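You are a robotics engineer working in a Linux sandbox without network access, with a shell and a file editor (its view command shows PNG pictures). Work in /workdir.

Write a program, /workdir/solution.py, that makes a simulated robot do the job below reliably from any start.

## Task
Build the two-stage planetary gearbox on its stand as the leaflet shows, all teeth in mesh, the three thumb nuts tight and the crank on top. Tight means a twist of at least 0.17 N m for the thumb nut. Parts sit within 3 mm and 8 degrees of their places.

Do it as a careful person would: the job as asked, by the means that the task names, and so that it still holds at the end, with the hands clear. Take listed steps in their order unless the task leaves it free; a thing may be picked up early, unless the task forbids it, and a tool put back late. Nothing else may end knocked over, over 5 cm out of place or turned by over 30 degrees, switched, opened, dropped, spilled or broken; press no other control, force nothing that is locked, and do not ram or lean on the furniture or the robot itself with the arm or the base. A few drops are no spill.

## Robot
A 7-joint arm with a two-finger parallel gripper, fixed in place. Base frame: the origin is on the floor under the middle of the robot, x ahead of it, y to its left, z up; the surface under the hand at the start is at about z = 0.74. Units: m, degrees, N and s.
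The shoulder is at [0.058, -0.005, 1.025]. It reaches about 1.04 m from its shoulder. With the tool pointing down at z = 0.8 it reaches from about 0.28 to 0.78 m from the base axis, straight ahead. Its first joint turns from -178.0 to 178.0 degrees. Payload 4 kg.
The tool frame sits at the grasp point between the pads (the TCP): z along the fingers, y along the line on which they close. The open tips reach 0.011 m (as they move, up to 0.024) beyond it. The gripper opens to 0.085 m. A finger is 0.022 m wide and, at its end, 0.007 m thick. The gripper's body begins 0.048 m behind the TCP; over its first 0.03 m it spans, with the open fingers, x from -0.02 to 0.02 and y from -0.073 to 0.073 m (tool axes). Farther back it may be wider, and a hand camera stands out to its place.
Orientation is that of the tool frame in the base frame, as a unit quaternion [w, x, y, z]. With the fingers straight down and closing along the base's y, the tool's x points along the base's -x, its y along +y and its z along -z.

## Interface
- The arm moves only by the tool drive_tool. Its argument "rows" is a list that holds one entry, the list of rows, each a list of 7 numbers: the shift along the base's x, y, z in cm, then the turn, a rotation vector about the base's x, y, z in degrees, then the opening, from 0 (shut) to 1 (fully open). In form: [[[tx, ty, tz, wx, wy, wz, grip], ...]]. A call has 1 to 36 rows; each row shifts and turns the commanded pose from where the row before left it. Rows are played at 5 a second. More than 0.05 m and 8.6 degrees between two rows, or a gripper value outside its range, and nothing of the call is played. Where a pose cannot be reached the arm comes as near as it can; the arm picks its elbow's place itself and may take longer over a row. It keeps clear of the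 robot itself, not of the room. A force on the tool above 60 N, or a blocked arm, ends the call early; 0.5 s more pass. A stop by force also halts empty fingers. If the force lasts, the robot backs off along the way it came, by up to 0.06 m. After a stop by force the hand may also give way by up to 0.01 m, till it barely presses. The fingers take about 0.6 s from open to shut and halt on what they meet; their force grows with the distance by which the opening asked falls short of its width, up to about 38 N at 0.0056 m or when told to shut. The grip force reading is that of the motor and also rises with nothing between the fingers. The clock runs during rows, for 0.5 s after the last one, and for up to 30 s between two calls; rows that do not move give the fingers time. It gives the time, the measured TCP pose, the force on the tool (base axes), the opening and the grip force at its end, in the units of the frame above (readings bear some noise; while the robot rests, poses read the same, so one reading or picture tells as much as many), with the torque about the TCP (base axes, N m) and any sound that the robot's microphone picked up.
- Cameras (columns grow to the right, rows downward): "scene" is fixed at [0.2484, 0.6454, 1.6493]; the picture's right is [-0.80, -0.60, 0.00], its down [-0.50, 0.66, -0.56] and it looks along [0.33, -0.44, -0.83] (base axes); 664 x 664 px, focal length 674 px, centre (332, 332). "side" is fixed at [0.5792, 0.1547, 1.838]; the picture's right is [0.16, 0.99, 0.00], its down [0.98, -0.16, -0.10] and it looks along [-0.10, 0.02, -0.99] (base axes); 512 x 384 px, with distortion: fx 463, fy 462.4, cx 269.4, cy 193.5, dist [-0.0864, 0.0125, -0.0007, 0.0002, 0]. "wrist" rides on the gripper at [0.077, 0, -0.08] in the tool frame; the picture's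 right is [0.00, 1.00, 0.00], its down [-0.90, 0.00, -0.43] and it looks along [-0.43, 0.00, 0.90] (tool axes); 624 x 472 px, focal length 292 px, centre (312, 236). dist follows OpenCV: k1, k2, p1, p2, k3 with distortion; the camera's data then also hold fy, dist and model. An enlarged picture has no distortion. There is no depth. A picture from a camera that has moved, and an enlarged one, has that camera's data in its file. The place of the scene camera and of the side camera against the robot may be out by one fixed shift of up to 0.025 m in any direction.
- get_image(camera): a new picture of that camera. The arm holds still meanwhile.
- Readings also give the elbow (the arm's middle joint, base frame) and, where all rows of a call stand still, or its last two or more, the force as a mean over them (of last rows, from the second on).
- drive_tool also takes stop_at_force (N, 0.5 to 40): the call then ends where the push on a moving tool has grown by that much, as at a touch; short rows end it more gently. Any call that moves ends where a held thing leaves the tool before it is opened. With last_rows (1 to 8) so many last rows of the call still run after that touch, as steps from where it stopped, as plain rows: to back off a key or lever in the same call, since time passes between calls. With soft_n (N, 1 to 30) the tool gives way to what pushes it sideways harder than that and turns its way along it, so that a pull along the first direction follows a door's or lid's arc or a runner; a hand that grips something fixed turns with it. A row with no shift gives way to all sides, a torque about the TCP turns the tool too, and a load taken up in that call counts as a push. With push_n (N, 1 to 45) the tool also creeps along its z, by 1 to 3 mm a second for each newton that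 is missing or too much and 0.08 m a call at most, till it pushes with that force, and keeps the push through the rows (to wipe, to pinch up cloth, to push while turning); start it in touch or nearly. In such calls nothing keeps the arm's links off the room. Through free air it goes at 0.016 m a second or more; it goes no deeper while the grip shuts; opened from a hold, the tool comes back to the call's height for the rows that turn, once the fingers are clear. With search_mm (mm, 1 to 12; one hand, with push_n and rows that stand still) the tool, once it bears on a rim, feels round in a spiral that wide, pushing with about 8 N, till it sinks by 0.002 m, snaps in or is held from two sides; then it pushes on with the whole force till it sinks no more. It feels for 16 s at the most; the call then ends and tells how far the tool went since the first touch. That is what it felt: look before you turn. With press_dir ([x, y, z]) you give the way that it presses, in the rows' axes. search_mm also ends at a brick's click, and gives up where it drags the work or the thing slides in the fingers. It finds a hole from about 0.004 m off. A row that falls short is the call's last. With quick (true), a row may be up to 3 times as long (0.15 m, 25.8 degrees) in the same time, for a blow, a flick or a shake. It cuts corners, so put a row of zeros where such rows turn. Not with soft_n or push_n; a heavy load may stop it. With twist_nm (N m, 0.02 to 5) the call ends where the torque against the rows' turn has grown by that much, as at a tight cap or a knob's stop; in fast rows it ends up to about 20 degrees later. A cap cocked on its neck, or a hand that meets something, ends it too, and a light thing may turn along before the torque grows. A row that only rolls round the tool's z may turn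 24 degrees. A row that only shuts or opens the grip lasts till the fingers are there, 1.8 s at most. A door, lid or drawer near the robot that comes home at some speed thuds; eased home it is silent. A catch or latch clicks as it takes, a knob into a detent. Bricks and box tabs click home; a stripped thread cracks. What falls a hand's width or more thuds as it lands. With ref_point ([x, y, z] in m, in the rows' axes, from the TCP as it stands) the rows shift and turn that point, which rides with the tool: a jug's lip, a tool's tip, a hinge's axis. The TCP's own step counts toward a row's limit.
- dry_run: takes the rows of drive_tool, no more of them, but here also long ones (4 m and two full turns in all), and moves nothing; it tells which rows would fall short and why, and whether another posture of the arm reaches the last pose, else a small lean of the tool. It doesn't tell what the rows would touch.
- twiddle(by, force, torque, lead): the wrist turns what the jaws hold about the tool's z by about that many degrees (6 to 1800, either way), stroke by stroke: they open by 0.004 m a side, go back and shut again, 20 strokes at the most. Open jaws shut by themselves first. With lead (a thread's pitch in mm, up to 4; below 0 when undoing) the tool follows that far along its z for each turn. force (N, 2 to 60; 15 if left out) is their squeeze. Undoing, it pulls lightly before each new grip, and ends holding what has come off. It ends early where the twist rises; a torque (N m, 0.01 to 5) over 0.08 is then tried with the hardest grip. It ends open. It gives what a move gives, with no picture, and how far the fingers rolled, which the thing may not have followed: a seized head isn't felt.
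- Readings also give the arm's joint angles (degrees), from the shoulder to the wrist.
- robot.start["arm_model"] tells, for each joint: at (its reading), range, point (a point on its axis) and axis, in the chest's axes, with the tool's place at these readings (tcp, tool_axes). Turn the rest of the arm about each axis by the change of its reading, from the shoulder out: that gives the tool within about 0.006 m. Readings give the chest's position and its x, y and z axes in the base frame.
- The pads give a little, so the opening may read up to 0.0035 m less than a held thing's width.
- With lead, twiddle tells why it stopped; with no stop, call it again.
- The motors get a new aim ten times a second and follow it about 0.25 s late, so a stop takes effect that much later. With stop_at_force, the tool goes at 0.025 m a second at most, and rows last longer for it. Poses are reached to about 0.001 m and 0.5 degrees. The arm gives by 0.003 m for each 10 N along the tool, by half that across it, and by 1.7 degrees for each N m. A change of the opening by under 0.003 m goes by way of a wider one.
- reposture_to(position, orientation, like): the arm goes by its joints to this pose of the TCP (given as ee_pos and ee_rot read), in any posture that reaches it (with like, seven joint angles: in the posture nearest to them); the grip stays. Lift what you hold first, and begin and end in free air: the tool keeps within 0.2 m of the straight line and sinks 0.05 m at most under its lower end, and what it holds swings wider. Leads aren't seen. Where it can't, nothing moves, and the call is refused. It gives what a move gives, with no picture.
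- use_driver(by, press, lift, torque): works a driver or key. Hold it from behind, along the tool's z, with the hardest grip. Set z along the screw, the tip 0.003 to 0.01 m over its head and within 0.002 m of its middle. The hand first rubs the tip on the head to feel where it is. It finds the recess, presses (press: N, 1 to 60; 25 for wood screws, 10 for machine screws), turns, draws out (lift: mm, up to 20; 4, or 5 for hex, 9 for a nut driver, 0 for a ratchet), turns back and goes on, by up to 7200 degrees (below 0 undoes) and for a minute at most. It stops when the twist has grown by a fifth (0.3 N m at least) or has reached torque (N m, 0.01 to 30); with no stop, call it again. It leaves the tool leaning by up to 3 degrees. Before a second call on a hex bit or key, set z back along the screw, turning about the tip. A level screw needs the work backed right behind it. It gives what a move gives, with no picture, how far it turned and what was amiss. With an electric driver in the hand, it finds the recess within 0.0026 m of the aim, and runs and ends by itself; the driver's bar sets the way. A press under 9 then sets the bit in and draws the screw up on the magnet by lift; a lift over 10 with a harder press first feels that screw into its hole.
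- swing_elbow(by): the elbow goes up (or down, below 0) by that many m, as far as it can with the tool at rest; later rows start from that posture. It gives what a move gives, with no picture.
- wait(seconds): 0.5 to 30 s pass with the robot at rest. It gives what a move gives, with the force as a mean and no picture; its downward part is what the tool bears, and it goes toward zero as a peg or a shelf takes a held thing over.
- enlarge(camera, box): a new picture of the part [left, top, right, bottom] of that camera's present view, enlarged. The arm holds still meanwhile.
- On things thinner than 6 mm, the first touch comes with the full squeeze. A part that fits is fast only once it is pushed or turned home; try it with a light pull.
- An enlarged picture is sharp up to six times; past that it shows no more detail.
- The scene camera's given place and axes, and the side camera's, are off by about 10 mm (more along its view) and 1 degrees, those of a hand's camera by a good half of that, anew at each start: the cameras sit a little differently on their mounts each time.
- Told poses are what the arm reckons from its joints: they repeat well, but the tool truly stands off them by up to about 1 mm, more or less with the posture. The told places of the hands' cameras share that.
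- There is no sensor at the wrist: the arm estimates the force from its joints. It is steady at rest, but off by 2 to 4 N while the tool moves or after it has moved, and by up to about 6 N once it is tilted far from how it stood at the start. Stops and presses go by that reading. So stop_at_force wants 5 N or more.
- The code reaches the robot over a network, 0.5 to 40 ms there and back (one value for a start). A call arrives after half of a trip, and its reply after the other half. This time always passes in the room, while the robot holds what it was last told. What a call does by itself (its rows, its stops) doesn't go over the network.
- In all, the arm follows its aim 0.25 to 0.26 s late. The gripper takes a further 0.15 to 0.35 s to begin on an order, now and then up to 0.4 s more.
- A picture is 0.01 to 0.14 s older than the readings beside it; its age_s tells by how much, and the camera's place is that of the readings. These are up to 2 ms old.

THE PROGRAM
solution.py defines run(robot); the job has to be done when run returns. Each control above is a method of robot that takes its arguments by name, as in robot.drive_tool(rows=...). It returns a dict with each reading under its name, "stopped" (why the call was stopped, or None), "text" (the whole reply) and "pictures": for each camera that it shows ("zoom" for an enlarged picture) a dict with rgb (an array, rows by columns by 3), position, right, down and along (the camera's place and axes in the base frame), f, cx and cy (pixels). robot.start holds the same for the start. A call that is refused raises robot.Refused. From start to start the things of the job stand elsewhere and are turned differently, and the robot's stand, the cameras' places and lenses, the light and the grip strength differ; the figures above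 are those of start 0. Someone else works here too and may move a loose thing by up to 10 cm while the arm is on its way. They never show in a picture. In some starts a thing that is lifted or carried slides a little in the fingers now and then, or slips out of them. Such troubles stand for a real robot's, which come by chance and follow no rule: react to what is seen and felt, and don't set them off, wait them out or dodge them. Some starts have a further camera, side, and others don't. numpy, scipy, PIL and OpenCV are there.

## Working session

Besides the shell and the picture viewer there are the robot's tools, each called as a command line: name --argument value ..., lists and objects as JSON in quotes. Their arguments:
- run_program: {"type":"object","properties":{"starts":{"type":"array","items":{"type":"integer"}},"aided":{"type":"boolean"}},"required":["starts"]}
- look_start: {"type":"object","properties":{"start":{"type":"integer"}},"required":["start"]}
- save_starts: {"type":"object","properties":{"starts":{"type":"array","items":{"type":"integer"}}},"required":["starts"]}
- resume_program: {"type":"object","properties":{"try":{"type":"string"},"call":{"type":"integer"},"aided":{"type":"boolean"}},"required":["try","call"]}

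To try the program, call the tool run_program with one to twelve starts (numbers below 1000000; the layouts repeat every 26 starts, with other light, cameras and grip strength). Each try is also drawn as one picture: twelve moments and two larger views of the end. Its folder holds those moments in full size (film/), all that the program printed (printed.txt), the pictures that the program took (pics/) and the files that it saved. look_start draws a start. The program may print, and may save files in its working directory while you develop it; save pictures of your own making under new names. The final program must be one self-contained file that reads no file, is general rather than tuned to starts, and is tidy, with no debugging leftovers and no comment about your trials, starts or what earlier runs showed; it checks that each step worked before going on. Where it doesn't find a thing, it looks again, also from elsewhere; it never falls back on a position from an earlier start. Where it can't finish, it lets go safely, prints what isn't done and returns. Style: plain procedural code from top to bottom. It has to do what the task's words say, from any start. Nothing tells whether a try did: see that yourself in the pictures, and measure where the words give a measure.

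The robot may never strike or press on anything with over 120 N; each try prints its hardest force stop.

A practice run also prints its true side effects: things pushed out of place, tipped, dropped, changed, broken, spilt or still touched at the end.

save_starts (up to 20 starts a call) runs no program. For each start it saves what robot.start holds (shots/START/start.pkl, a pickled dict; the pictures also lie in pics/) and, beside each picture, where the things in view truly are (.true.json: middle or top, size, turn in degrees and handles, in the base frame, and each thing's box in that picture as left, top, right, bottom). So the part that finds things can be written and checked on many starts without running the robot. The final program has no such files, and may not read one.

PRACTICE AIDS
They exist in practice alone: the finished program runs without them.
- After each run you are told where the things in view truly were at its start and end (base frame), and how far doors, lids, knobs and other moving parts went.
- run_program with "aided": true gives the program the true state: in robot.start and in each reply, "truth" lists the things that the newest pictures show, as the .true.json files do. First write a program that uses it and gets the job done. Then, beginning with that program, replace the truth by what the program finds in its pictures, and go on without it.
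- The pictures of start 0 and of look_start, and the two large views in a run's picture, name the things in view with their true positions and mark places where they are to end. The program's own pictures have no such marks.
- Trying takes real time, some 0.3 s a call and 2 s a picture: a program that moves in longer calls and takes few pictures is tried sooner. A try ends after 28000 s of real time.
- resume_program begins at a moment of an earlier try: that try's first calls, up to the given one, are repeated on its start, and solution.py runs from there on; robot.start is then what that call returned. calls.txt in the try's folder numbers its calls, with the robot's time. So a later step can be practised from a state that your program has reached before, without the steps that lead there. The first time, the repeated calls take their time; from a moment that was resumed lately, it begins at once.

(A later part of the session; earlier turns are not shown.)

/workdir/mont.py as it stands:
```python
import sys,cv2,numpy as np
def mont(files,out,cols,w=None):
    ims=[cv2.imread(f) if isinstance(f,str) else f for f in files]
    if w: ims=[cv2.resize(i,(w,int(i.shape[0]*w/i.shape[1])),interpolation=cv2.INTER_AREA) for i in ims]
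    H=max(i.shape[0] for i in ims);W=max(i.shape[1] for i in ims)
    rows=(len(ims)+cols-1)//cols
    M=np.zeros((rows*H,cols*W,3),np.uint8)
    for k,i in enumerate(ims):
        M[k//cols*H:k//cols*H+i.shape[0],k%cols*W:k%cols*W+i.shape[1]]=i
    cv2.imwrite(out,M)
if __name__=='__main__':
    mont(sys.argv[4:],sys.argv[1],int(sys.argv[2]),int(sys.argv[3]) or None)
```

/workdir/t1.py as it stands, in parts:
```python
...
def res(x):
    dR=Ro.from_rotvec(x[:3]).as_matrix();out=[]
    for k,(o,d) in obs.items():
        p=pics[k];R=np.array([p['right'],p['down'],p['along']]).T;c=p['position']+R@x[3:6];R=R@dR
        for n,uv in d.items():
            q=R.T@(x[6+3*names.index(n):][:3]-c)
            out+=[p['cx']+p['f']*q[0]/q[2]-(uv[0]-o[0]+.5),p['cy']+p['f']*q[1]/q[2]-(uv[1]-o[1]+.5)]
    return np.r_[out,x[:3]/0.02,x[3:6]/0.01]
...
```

```bash
cd /workdir; cat > vis.py <<'E'
import numpy as np, cv2, pickle
from scipy.spatial.transform import Rotation
from scipy.optimize import least_squares
np.set_printoptions(precision=3,suppress=True,linewidth=200)
CELL=0.2
def unit(v): return v/np.maximum(np.linalg.norm(v,axis=-1,keepdims=True),1e-12)
def rot_z(deg): return Rotation.from_euler('z',deg,degrees=True).as_matrix()
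def rotvec(deg): return Rotation.from_rotvec(deg,degrees=True).as_matrix()
def polygon(r,n=48,x=0.0,y=0.0,turn=0.0):
    a=np.radians(turn+np.arange(n)*360/n)
    return np.c_[x+r*np.cos(a),y+r*np.sin(a)]
def box(x0,x1,y0,y1): return np.array([[x1,y0],[x1,y1],[x0,y1],[x0,y0]],float)
def turned(solid,deg): return [(o@rot_z(deg)[:2,:2].T,z) for o,z in solid]
def lathe(profile,x=0.0,y=0.0,n=48,turn=0.0): return [(polygon(r,n,x,y,turn),z) for r,z in profile]
def prism(outline,z0,z1): return [(outline,z0),(outline,z1)]
def hole(solid): return [(o[::-1],z) for o,z in solid]
def build(solids,step=0.7):
    span=max(np.abs(o).max() for s in solids for o,_ in s)+2
    top=np.zeros((int(2*span/CELL),)*2,np.float32)
    rows=[]
    for solid in solids:
        V=np.array([np.c_[o,np.full(len(o),z)] for o,z in solid])
        W=np.roll(V,-1,axis=1)
        side=unit(np.cross(W[:-1]-V[:-1]+W[1:]-V[1:],V[1:]-V[:-1]+W[1:]-W[:-1]))
        up=np.broadcast_to([0,0,1.0],(1,V.shape[1],3))
        faces=np.concatenate([-up,side,up])
        sharp=np.zeros(V.shape[:2]+(1,));sharp[-1]=1
        rows.append(np.concatenate([V,W,faces[:-1],faces[1:],sharp],2).reshape(-1,13))
        rows.append(np.concatenate([V[:-1],V[1:],side,np.roll(side,1,axis=1),sharp[1:]*0],2).reshape(-1,13))
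        hollow=np.cross(V[0],W[0])[:,2].sum()<0
        for lo,hi in zip(V[:-1],V[1:]):
            for t in (0,.25,.5,.75,1):
                ring=lo+t*(hi-lo)
                cv2.fillPoly(top,[np.int32((ring[:,:2]+span)/CELL*16)],0.0 if hollow else float(ring[0,2]),shift=4)
    E=np.concatenate(rows)
    count=np.maximum(1,np.round(np.linalg.norm(E[:,3:6]-E[:,:3],axis=1)/step)).astype(int)
    t=np.concatenate([(np.arange(c)+.5)/c for c in count])[:,None]
    E=np.repeat(E,count,axis=0)
    return dict(P=E[:,:3]+t*(E[:,3:6]-E[:,:3]),T=unit(E[:,3:6]-E[:,:3]),N1=E[:,6:9],N2=E[:,9:12],sharp=E[:,12]>0,top=top,span=span,height=float(top.max()))
def hidden(model,P,eye):
    ray=eye-P
    ray=ray/np.maximum(ray[:,2:],1e-6)
    rise=np.linspace(0,1,70)**1.5*np.maximum(model['height']-P[:,2:],0)
    Q=P[:,None]+ray[:,None]*rise[...,None]
    ij=np.clip(np.round((Q[...,:2]+model['span'])/CELL),0,len(model['top'])-1).astype(int)
    h=model['top'][ij[...,1],ij[...,0]]
    return ((h>Q[...,2]+0.02)&(h>0)).any(1)
def visible(model,eye):
    to_eye=eye-model['P']
    f1=(model['N1']*to_eye).sum(1)>0;f2=(model['N2']*to_eye).sum(1)>0
    k=np.flatnonzero((f1!=f2)|(model['sharp']&f2))
    out=unit((model['N1'][k]+model['N2'][k])*[1,1,0])
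    return k[~hidden(model,model['P'][k]+0.45*out-[0,0,0.1],eye)]
def project(cam,P):
    q=(P-cam['p'])@cam['R']
    return q[...,:2]/q[...,2:]*cam['f']+cam['c']
def normals(cam,P,T):
    uv=project(cam,P);d=unit(project(cam,P+0.2*T)-uv)
    return uv,np.c_[d[:,1],-d[:,0]]
def channels(rgb,blur=0.8):
    x=cv2.GaussianBlur(rgb.astype(np.float32),(0,0),blur)
    y=x.mean(2,keepdims=True)
    return y*0.6+(x-y)*1.5
def find_edges(img,uv,n,reach):
    s=np.arange(-np.ceil(reach)-2,np.ceil(reach)+2.1,0.5)
    t=np.c_[-n[:,1],n[:,0]]
    prof=0
    for side in (-1.2,0,1.2):
        q=(uv[:,None]+side*t[:,None]+s[None,:,None]*n[:,None]).astype(np.float32)
        prof=prof+cv2.remap(img,q[...,0],q[...,1],cv2.INTER_LINEAR,borderMode=cv2.BORDER_REPLICATE)/3
    g=np.linalg.norm(prof[:,2:]-prof[:,:-2],axis=2);s=s[1:-1]
    peak=(g[:,1:-1]>=g[:,2:])&(g[:,1:-1]>g[:,:-2])
    score=np.sqrt(g[:,1:-1])*peak*np.exp(-(s[1:-1]/reach)**2)
    j=score.argmax(1)+1;i=np.arange(len(uv))
    a,b,c=g[i,j-1],g[i,j],g[i,j+1]
    off=s[j]+0.25*(a-c)/np.minimum(a-2*b+c,-1e-6)
    inside=(uv>3).all(1)&(uv<np.array(img.shape[1::-1])-4).all(1)
    w=np.clip((b-2)/6,0,1)*inside*(np.abs(off)<reach)*(score.max(1)>0)
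    return np.where(w>0,off,0),w
def load(path):
    d=pickle.load(open(path+'.pkl','rb'));rgb=cv2.imread(path+'.png')[:,:,::-1]
    R=Rotation.from_matrix(np.array([d['right'],d['down'],d['along']]).T).as_matrix()
    return dict(p=d['position']*1000,R=R,f=d['f'],c=np.array([d['cx'],d['cy']])-0.5,rgb=rgb,img=channels(rgb),raw=d)
def mount(cam,he):
    return dict(cam,p=cam['p']+cam['R']@he[3:6],R=cam['R']@rotvec(he[:3]),f=cam['f']*(1+(he[6]/100 if len(he)>6 else 0)))
def overlay(cam,model,p,R,scale=1,col=(0,255,0)):
    k=visible(model,R.T@(cam['p']-p));uv=project(cam,model['P'][k]@R.T+p)
    im=cv2.resize(np.ascontiguousarray(cam['rgb'][:,:,::-1]),None,fx=scale,fy=scale,interpolation=cv2.INTER_CUBIC)
    for u in (uv+.5)*scale-.5: cv2.circle(im,tuple(np.int32(u*16)),10,col,-1,cv2.LINE_AA,4)
    return im
def multi_fit(cams,maker,shape,x0,place,reaches,step=0.7,prior=None,free=None):
    """maker(shape)->solids; place(x,i,cam)->(cam,p,R)"""
    keys=free if free is not None else list(shape);x=np.array(x0,float);shape=dict(shape)
    for reach in reaches:
        m=build(maker(shape),step);dP=[]
        import builtins
        for k in keys:
            s2=dict(shape);s2[k]+=1e-5;m2=build(maker(s2),step)
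            if len(m2['P'])!=len(m['P']): s2[k]-=2e-5;m2=build(maker(s2),step);dP.append((m['P']-m2['P'])/1e-5)
            else: dP.append((m2['P']-m['P'])/1e-5)
        dP=np.array(dP).reshape(len(keys),len(m['P']),3)
        obs=[]
        for i,c0 in enumerate(cams):
            c,p,R=place(x,i,c0);k=visible(m,R.T@(c['p']-p))
            uv,n=normals(c,m['P'][k]@R.T+p,m['T'][k]@R.T);off,w=find_edges(c['img'],uv,n,reach);g=w>0
            obs.append((k[g],(uv+off[:,None]*n)[g],n[g],w[g]))
        def res(y):
            out=[];ds=y[len(x):]
            for i,(k,uv,n,w) in enumerate(obs):
                c,p,R=place(y[:len(x)],i,cams[i]);P=m['P'][k]+np.tensordot(ds,dP[:,k],1)
                out.append(((project(c,P@R.T+p)-uv)*n).sum(1)*w)
            out.append(ds*0.3)
            if prior: out.append(prior(y[:len(x)]))
            return np.concatenate(out)
        s=least_squares(res,np.r_[x,np.zeros(len(keys))],loss='cauchy',f_scale=max(0.4,reach/5),max_nfev=15,x_scale=1.0)
        x=s.x[:len(x)]
        for k,d in zip(keys,s.x[len(x):]):shape[k]+=d
    print('median res',np.median(np.abs(s.fun)),len(s.fun))
    return x,shape,build(maker(shape),step)
E
cat > t2.py <<'E'
from vis import *
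from mont import mont
cams=[load(f'runs/004_start0/cal{i}') for i in range(13)]
def stand(s):
    S=[prism(box(-s['px'],s['px2'],-s['py'],s['py']),s['z0'],s['pz']),lathe([(s['dr'],s['pz']),(s['dr'],s['dz'])],n=96),lathe([(s['cr'],s['dz']),(s['cr'],s['cz'])],n=32),
       lathe([(s['ar'],s['cz']),(s['ar'],s['az']-s['ac']),(s['at'],s['az'])],n=24)]
    for a in (0,120,240):
        S+=[turned(lathe([(s['br'],s['pz']),(s['br'],s['bz'])],s['R']),a),turned(lathe([(s['sr'],s['bz']),(s['sr'],s['sz']-s['sc']),(s['st'],s['sz'])],s['R'],n=24),a)]
    return S
shape=dict(px=91,px2=91,py=104,z0=0,pz=20,dr=37,dz=22,cr=6,cz=29,ar=3,az=92,ac=4,at=1.7,br=9,bz=30,R=67.5,sr=3,sz=83.5,sc=1,st=2.3)
def place(x,i,c): return mount(c,x[:7]),x[7:10],rot_z(x[10])
x=[-.66,.26,-.28,-3.96,-1.6,6.2,0,564,170.8,740,0.4]
free=[k for k in shape if k not in('z0','pz')]
x,shape,m=multi_fit(cams,stand,shape,x,place,[12,8,6,4,3,2],1.5,prior=lambda x:[x[6]*1000],free=free)
print(x,{k:round(v,2) for k,v in shape.items()})
# per view corrections
def place2(x,i,c): return mount(c,x[:7]),x[7:10]+x[11+6*i:14+6*i],rotvec(x[14+6*i:17+6*i])@rot_z(x[10])
free=[k for k in shape if k not in('pz',)]
x,shape,m=multi_fit(cams,stand,shape,np.r_[x,np.zeros(78)],place2,[3,2,2,1.5],1.5,prior=lambda x:np.r_[x[6]*.1,(x[11:].reshape(-1,6)*[1,1,1,5,5,5]).ravel()*0.5],free=free)
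print(x[:11],{k:round(float(v),2) for k,v in shape.items()});print(x[11:].reshape(-1,6))
mont([overlay(*(lambda c,p,R:(c,m,p,R))(*place2(x,i,cams[i])),1.5) for i in (0,4,10,11)],'tmp/a.png',2)
E
time python3 t2.py
```

```text
median res 0.23982519225912613 13991
[  0.072   0.229  -0.176  -3.887   0.753   5.334   0.    563.855 171.035 738.067   0.113] {'px': np.float64(90.38), 'px2': np.float64(92.01), 'py': np.float64(105.23), 'z0': 0, 'pz': 20, 'dr': np.float64(40.14), 'dz': np.float64(24.77), 'cr': np.float64(6.12), 'cz': np.float64(31.88), 'ar': np.float64(2.98), 'az': np.float64(94.92), 'ac': np.float64(2.02), 'at': np.float64(1.47), 'br': np.float64(10.08), 'bz': np.float64(32.76), 'R': np.float64(68.12), 'sr': np.float64(2.99), 'sz': np.float64(86.01), 'sc': np.float64(4.29), 'st': np.float64(2.05)}
median res 0.112040583249586 13904
[  0.082   0.175  -0.181  -3.66    0.779   5.693  -0.109 563.822 171.047 738.184   0.095] {'px': 90.21, 'px2': 91.99, 'py': 105.09, 'z0': 0.0, 'pz': 20.0, 'dr': 40.12, 'dz': 24.68, 'cr': 6.13, 'cz': 31.75, 'ar': 2.98, 'az': 94.89, 'ac': 2.14, 'at': 1.47, 'br': 10.08, 'bz': 32.69, 'R': 68.07, 'sr': 2.99, 'sz': 85.93, 'sc': 3.85, 'st': 2.05}
[[ 0.009 -0.189  0.014  0.022  0.085  0.005]
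 [ 0.201  0.108  0.127  0.029  0.07  -0.008]
 [ 0.011 -0.042 -0.158  0.05   0.072  0.011]
 [-0.175 -0.069 -0.208  0.016  0.052 -0.018]
 [ 0.031 -0.058 -0.268 -0.033  0.092 -0.005]
 [-0.066  0.03  -0.062  0.04   0.044 -0.004]
 [ 0.105  0.081  0.151  0.042  0.07   0.021]
 [ 0.187  0.12   0.135 -0.008  0.014 -0.001]
 [-0.1    0.038  0.227  0.014  0.079  0.004]
 [-0.156  0.004  0.028  0.035  0.075  0.001]
 [-0.019 -0.061  0.172  0.053  0.111  0.004]
 [-0.064 -0.003 -0.002  0.037  0.063 -0.002]
 [ 0.044  0.035 -0.172  0.037  0.035 -0.008]]
real	0m32.424s
user	0m42.448s
sys	0m0.413s
```

View /workdir/tmp/a.png

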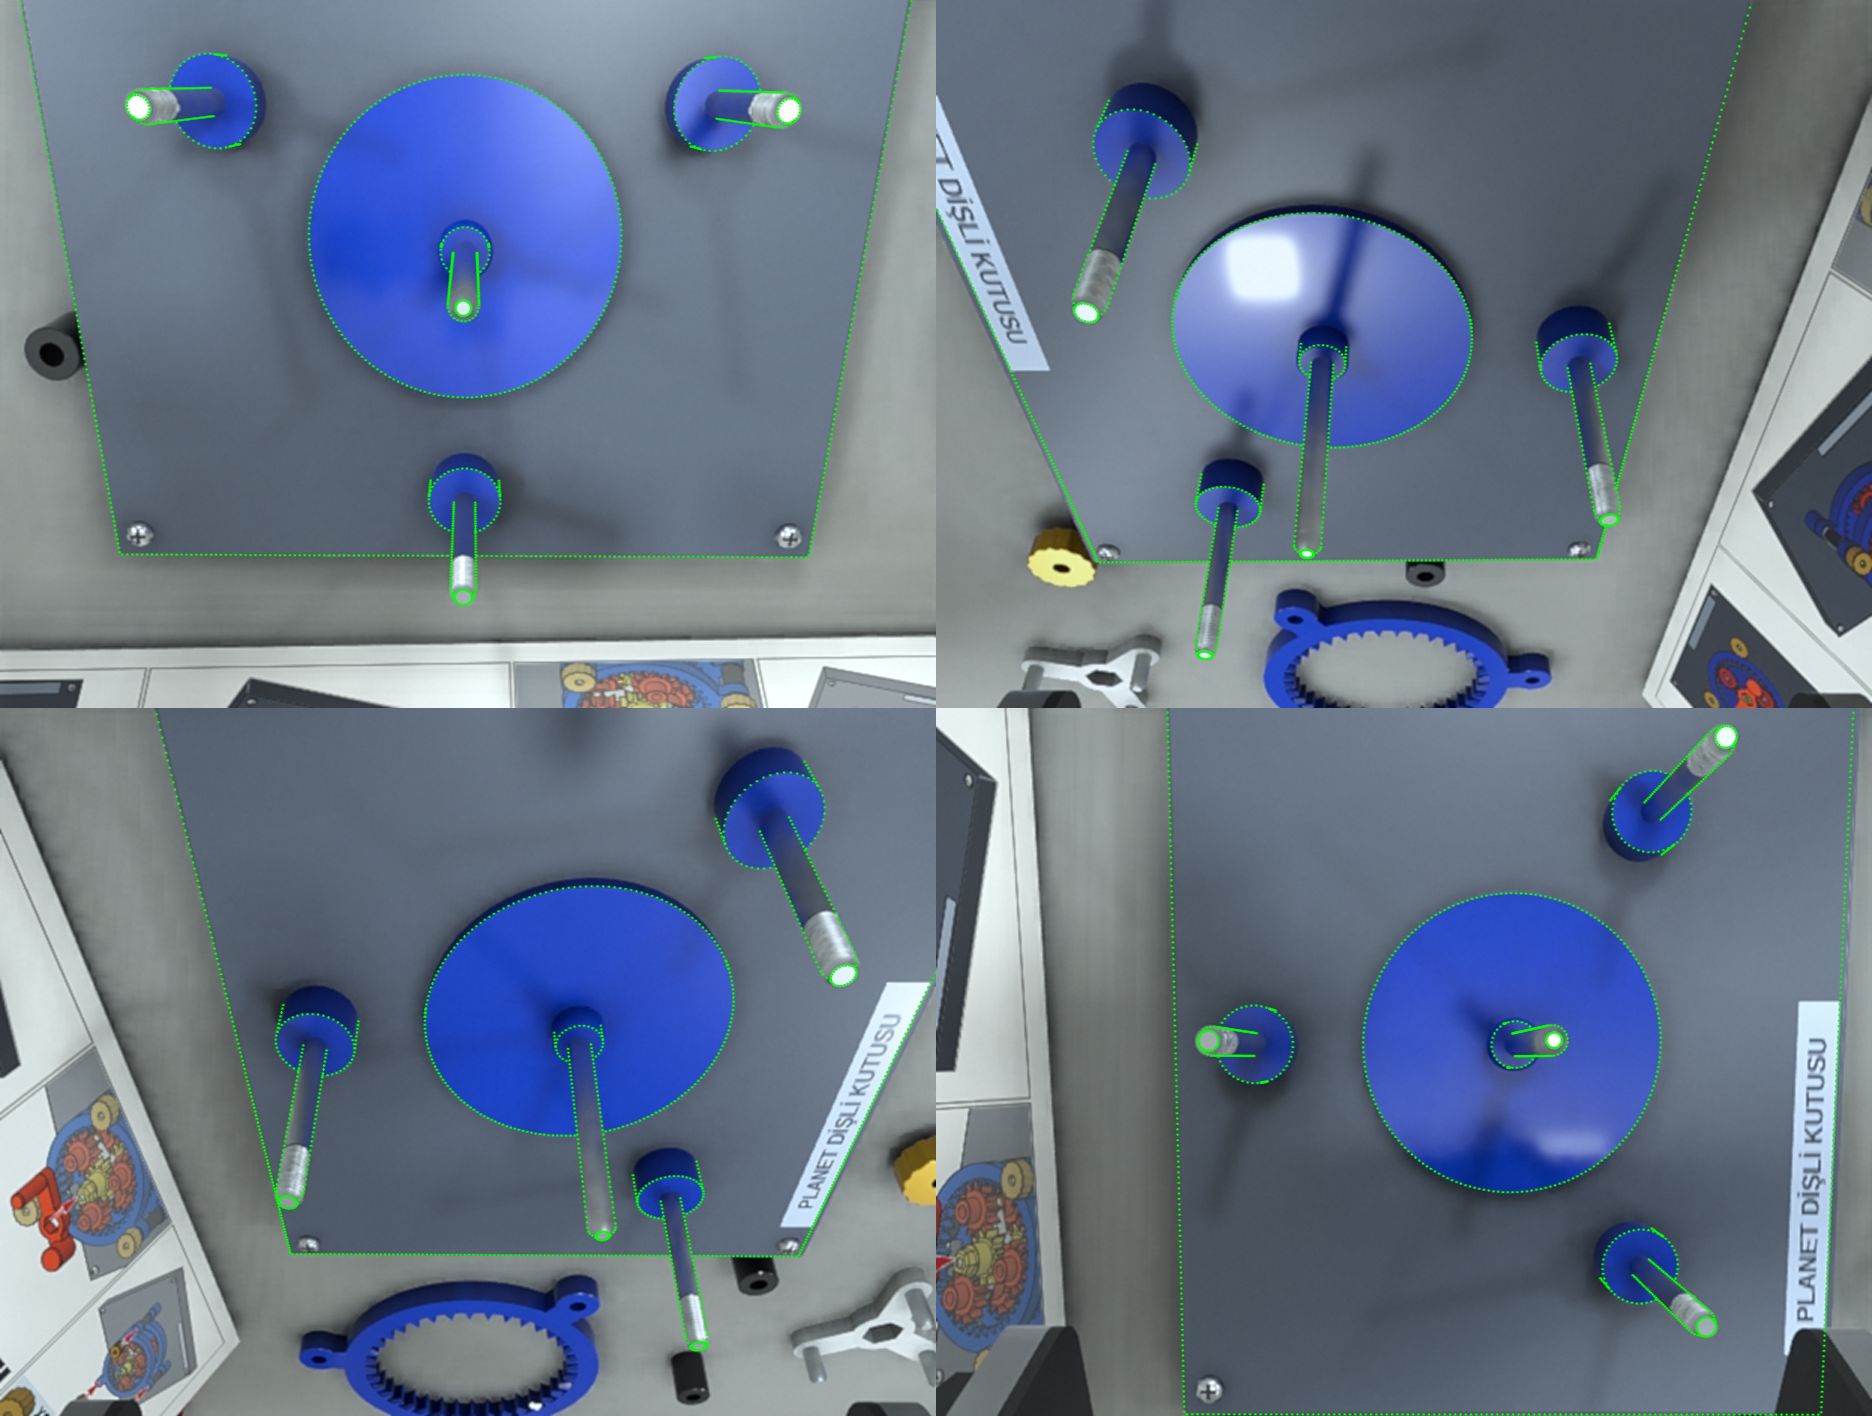

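```bash
cd /workdir; cat >> vis.py <<'E'
def edge_field(img,blur):
    gx=cv2.Sobel(img,cv2.CV_32F,1,0)/8;gy=cv2.Sobel(img,cv2.CV_32F,0,1)/8
    xx=(gx*gx).sum(2);yy=(gy*gy).sum(2);xy=(gx*gy).sum(2)
    field=np.dstack([xx-yy,2*xy])/(xx+yy+16)[...,None]
    return cv2.GaussianBlur(field,(0,0),blur) if blur else field
def edge_score(field,uv,n):
    q=uv.astype(np.float32).reshape(-1,len(n),2)
    v=cv2.remap(field,q[...,0],q[...,1],cv2.INTER_LINEAR)
    return (v[...,0]*(n[:,0]**2-n[:,1]**2)+v[...,1]*2*n[:,0]*n[:,1]).mean(1)
def search(cam,model,p,yaws,radius,pitch):
    px=cam['f']/((p-cam['p'])@cam['R'][:,2])
    field=edge_field(cam['img'],max(1,0.6*pitch*px))
    g=np.arange(-radius,radius+1e-6,pitch);shifts=np.array([(a,b,0) for a in g for b in g])
    best=(-1,)
    for yaw in yaws:
        R=rot_z(yaw);k=visible(model,R.T@(cam['p']-p));k=k[::max(1,len(k)//300)]
        P=model['P'][k]@R.T+p;_,n=normals(cam,P,model['T'][k]@R.T)
        s=edge_score(field,project(cam,P+shifts[:,None]),n)
        if s.max()>best[0]:best=(s.max(),p+shifts[s.argmax()],yaw)
    return best
E
cat > t3.py <<'E'
import sys
from vis import *
from mont import mont
he=[0.082,0.175,-0.181,-3.66,0.779,5.693,-0.109]
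def tooth(prof,h,c,k):
    o=np.array([(r,-w) for r,w in prof]+[(r,w) for r,w in prof[::-1]])
    if np.cross(np.c_[o,0*o[:,0]],np.roll(np.c_[o,0*o[:,0]],-1,0))[:,2].sum()<0:o=o[::-1]
    return [(o*[1,k],0),(o,c),(o,h-c),(o*[1,k],h)]
def gear(s):
    t=tooth([(s['rr']-.3,s['w0']),(13.6,s['w1']),(15.3,s['w2']),(s['rt'],s['w3'])],s['h'],s['c'],s['k'])
    return [turned(t,30*i) for i in range(12)]+[lathe([(s['rr'],0),(s['rr'],s['h'])],n=48)]
def planet(s): return gear(s)+[lathe([(s['hr'],s['h']),(s['hr'],s['H']-s['hc']),(s['hr']-s['hc'],s['H'])]),hole(lathe([(s['br'],0),(s['br'],s['H'])],n=32))]
def sun(s): return gear(s)+[lathe([(s['hr'],s['h']),(s['hr'],s['H1']-s['hc']),(s['hr']-s['hc'],s['H1'])]),lathe([(s['xr'],s['H1']),(s['xr'],s['H']-s['xc']),(s['xt'],s['H'])],n=6,turn=s['xa']),hole(lathe([(s['br'],0),(s['br'],s['H'])],n=32))]
def spacer(s): return [lathe([(s['r']-s['c'],0),(s['r'],s['c']),(s['r'],s['H']-s['c']),(s['r']-s['c'],s['H'])]),hole(lathe([(s['br'],0),(s['br'],s['H'])],n=32))]
def nut(s):
    a=np.radians(np.arange(112)*360/112);o=lambda d:np.c_[np.cos(a),np.sin(a)]*(s['r']-d+s['a']*np.cos(14*a))[:,None]
    return [[(o(s['c']),s['z0']),(o(0),s['z0']+s['c']),(o(0),s['H']-s['c']),(o(s['c']),s['H'])],hole(lathe([(s['br'],0),(s['br'],s['H'])],n=32))]
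def arm(x0,x1,w):
    a=np.radians(np.linspace(-90,90,13));return np.r_[np.c_[x1+w*np.cos(a),w*np.sin(a)],[[x0,w],[x0,-w]]]
def carrier(s):
    S=[turned(prism(arm(9,s['R'],s['w']),0,s['h']),120*i) for i in range(3)]+[lathe([(s['r'],0),(s['r'],s['h2'])]),hole(lathe([(s['xr'],0),(s['xr'],s['h2'])],n=6,turn=s['xa']))]
    return S+[turned(lathe([(s['pr'],s['h']),(s['pr'],s['H']-s['pc']),(s['pt'],s['H'])],s['R2'],n=24),120*i) for i in range(3)]
def crank(s):
    return [prism(arm(-20,s['R'],s['w']),0,s['h']),lathe([(s['r'],0),(s['r'],s['h2'])]),hole(lathe([(s['xr'],0),(s['xr'],s['h2'])],n=6,turn=s['xa'])),
      lathe([(s['cr'],0),(s['cr'],s['ch']-s['c']),(s['cr']-s['c'],s['ch'])],-s['cx']),lathe([(s['kr'],s['h']),(s['kr'],s['H']-s['c2']),(s['kr']-s['c2'],s['H'])],s['R2'])]
def ring(s):
    S=[]
    for i in range(3):
        S+=[turned(prism(box(52,64,-s['nw'],s['nw']),0,s['h']),120*i),turned(lathe([(s['lr'],0),(s['lr'],s['h'])],s['R'],n=32),120*i)]
    S+=[lathe([(s['ro'],0),(s['ro'],s['h'])],n=96),hole(lathe([(s['ri'],0),(s['ri'],s['h'])],n=96))]+[turned(hole(lathe([(s['br'],0),(s['br'],s['h'])],s['R'],n=24)),120*i) for i in range(3)]
    t=tooth([(s['rt'],s['w3']),(45.5,s['w1']),(s['ri'],s['w0'])],s['h'],s['c'],s['k'])
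    return S+[turned(t,10*i+s['ta']) for i in range(36)]
G=dict(rr=11.9,w0=1.7,w1=1.9,w2=1.4,w3=.3,rt=17,h=10,c=2,k=.35)
cfg=dict(planet=(planet,dict(G,hr=7.5,H=20,hc=.4,br=3.6),[521,-264],30),
sun=(sun,dict(G,hr=10,H1=22,hc=.4,xr=8,xc=2,xt=6.5,xa=0,H=30,br=3.6),[380,-152],60),
spacer=(spacer,dict(r=7.5,c=.4,H=20,br=3.4),[492,377],1),
nut=(nut,dict(r=12,a=.35,c=.3,z0=4,H=14,br=3),[458,-132],360/14),
carrier=(carrier,dict(R=30,R2=30,w=6.5,h=7,h2=7.1,r=12,xr=8.3,xa=0,pr=3.2,H=24,pc=2,pt=1.8),[449,-48],120),
crank=(crank,dict(R=36,R2=36,w=8,h=7,h2=7.1,r=13,xr=8.3,xa=0,cr=11,ch=18,c=.8,c2=.8,cx=26,kr=7,H=33),[446,513],360),
ring=(ring,dict(nw=6,h=10,lr=9,R=68,ro=56,ri=48.3,br=3.4,rt=43,w3=.3,w1=1.6,w0=2.8,c=2,k=.35,ta=0),[588,-44],120))
if __name__=='__main__':
  for name in sys.argv[1:]:
    maker,shape,xy,sym=cfg[name]
    cams=[mount(load(f'runs/004_start0/{name}{i}'),he) for i in range(4)]
    m=build(maker(shape));p=np.r_[xy,740.];
    b=search(cams[0],m,p,np.arange(0,sym,3),8,1);b=search(cams[0],m,b[1],b[2]+np.arange(-3,3.1,1),1,.25);print(name,b)
    if name=='ring':
        for ta in (0,2.5,5,7.5):print(ta,search(cams[1],build(maker(dict(shape,ta=ta))),b[1],b[2]+np.arange(-2,2.1,.5),1,.25))
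        shape['ta']=5 if search(cams[1],build(maker(dict(shape,ta=5))),b[1],b[2]+np.arange(-2,2.1,.5),1,.25)[0]>search(cams[1],build(maker(dict(shape,ta=0))),b[1],b[2]+np.arange(-2,2.1,.5),1,.25)[0] else 0
    def place(x,i,c): return c,x[:3]+x[4+3*i:7+3*i],rot_z(x[3])
    px=cams[1]['f']/160
    x,shape,m=multi_fit(cams,maker,shape,np.r_[b[1],b[2],np.zeros(12)],place,[max(2,px*k) for k in(1.5,1.2,1,.7,.5,.3,.2,.2)],.5,prior=lambda x:x[4:]*10)
    print(x,{k:round(float(v),2) for k,v in shape.items()})
    mont([overlay(cams[i],m,*place(x,i,cams[i])[1:],1) for i in (0,1,2)],f'tmp/f_{name}.png',3)
E
export OMP_NUM_THREADS=1 OPENBLAS_NUM_THREADS=1; (python3 t3.py planet sun spacer nut > tmp/o1 2>&1 & python3 t3.py carrier crank ring > tmp/o2 2>&1; wait); cat tmp/o1 tmp/o2; python3 mont.py tmp/a.png 1 0 tmp/f_{planet,sun,nut,spacer}.png;  python3 mont.py tmp/b.png 1 0 tmp/f_{carrier,crank,ring}.png
```

```text
planet (np.float64(0.6647137574990654), array([ 520.25, -263.25,  740.  ]), np.float64(8.0))
median res 0.19444447756820293 3873
[ 520.368 -263.234  739.54     8.157    0.029    0.006   -0.476    0.023   -0.2      0.01    -0.029   -0.431    0.206   -0.078    0.255   -0.016] {'rr': 11.91, 'w0': 1.7, 'w1': 1.95, 'w2': 1.6, 'w3': 0.54, 'rt': 17.18, 'h': 10.08, 'c': 1.61, 'k': 0.34, 'hr': 7.55, 'H': 20.11, 'hc': 0.4, 'br': 3.84}
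sun (np.float64(0.6651960098534269), array([ 379.5 , -150.75,  740.  ]), np.float64(16.0))
median res 0.18165090133952322 3767
[ 379.522 -150.776  740.004   15.587    0.027    0.025   -0.029    0.144   -0.331   -0.268   -0.106   -0.193    0.021   -0.019   -0.005    0.009] {'rr': 11.89, 'w0': 1.71, 'w1': 1.95, 'w2': 1.59, 'w3': 0.55, 'rt': 17.11, 'h': 10.04, 'c': 1.59, 'k': 0.33, 'hr': 10.03, 'H1': 21.5, 'hc': 0.01, 'xr': 8.11, 'xc': 1.82, 'xt': 6.43, 'xa': -0.07, 'H': 29.85, 'br': 3.29}
spacer (np.float64(0.6408545185037412), array([491., 378., 740.]), np.float64(0.0))
median res 0.12499648762383969 1192
[490.973 378.204 740.152  -0.268   0.002  -0.129  -0.012  -0.004   0.037   0.002   0.064   0.017  -0.496  -0.026  -0.039   0.015] {'r': 7.48, 'c': 0.36, 'H': 20.13, 'br': 3.43}
nut (np.float64(0.6849065388006733), array([ 463.75, -134.  ,  740.  ]), np.float64(3.0))
median res 0.18692577727039544 1363
[ 463.75  -134.004  740.575    2.925   -0.046    0.032   -0.079   -0.003    0.038   -0.15     0.221   -0.034    0.022    0.02    -0.061    0.018] {'r': 12.08, 'a': 0.42, 'c': 0.35, 'z0': 3.25, 'H': 13.32, 'br': 3.34}
carrier (np.float64(0.43800289471037246), array([446.25, -39.75, 740.  ]), np.float64(41.0))
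median res 0.1728621208558367 4073
[446.221 -39.896 740.012  40.821  -0.006   0.366   0.006   0.149  -0.014   0.007   0.281   0.003  -0.038  -0.011   0.005   0.239] {'R': 30.01, 'R2': 30.06, 'w': 6.96, 'h': 7.52, 'h2': 7.58, 'r': 12.96, 'xr': 8.65, 'xa': -0.08, 'pr': 3.52, 'H': 23.8, 'pc': 2.05, 'pt': 1.96}
crank (np.float64(0.581927959573641), array([448.25, 515.25, 740.  ]), np.float64(206.0))
median res 0.1980618265311677 3454
[448.077 515.174 739.992 205.495  -0.01    0.177   0.342   0.116  -0.009  -0.002   0.001   0.023  -0.21   -0.004  -0.072   0.366] {'R': 36.04, 'R2': 36.06, 'w': 6.98, 'h': 7.44, 'h2': 7.5, 'r': 12.96, 'xr': 8.45, 'xa': 6.25, 'cr': 11.02, 'ch': 16.74, 'c': 1.01, 'c2': 0.92, 'cx': 26.05, 'kr': 6.47, 'H': 32.8}
ring (np.float64(0.15015194968492235), array([579., -45., 740.]), np.float64(1.0))
0 (np.float64(0.40776191667487227), array([578., -44., 740.]), np.float64(2.5))
2.5 (np.float64(0.35502176524857276), array([578., -44., 740.]), np.float64(1.0))
5 (np.float64(0.26451719886729425), array([578., -44., 740.]), np.float64(0.0))
7.5 (np.float64(0.2828837561936798), array([578., -44., 740.]), np.float64(3.0))
median res 0.21410434329597544 14015
[577.174 -45.145 737.77    3.067  -0.006   1.282  -0.371  -0.112  -0.043   0.013   0.041  -1.205   0.669  -1.682   1.798  -0.126] {'nw': 7.08, 'h': 10.0, 'lr': 9.02, 'R': 69.23, 'ro': 58.1, 'ri': 48.74, 'br': 3.45, 'rt': 43.86, 'w3': 0.71, 'w1': 1.59, 'w0': 2.2, 'c': 1.53, 'k': 0.45, 'ta': 0.01}
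```

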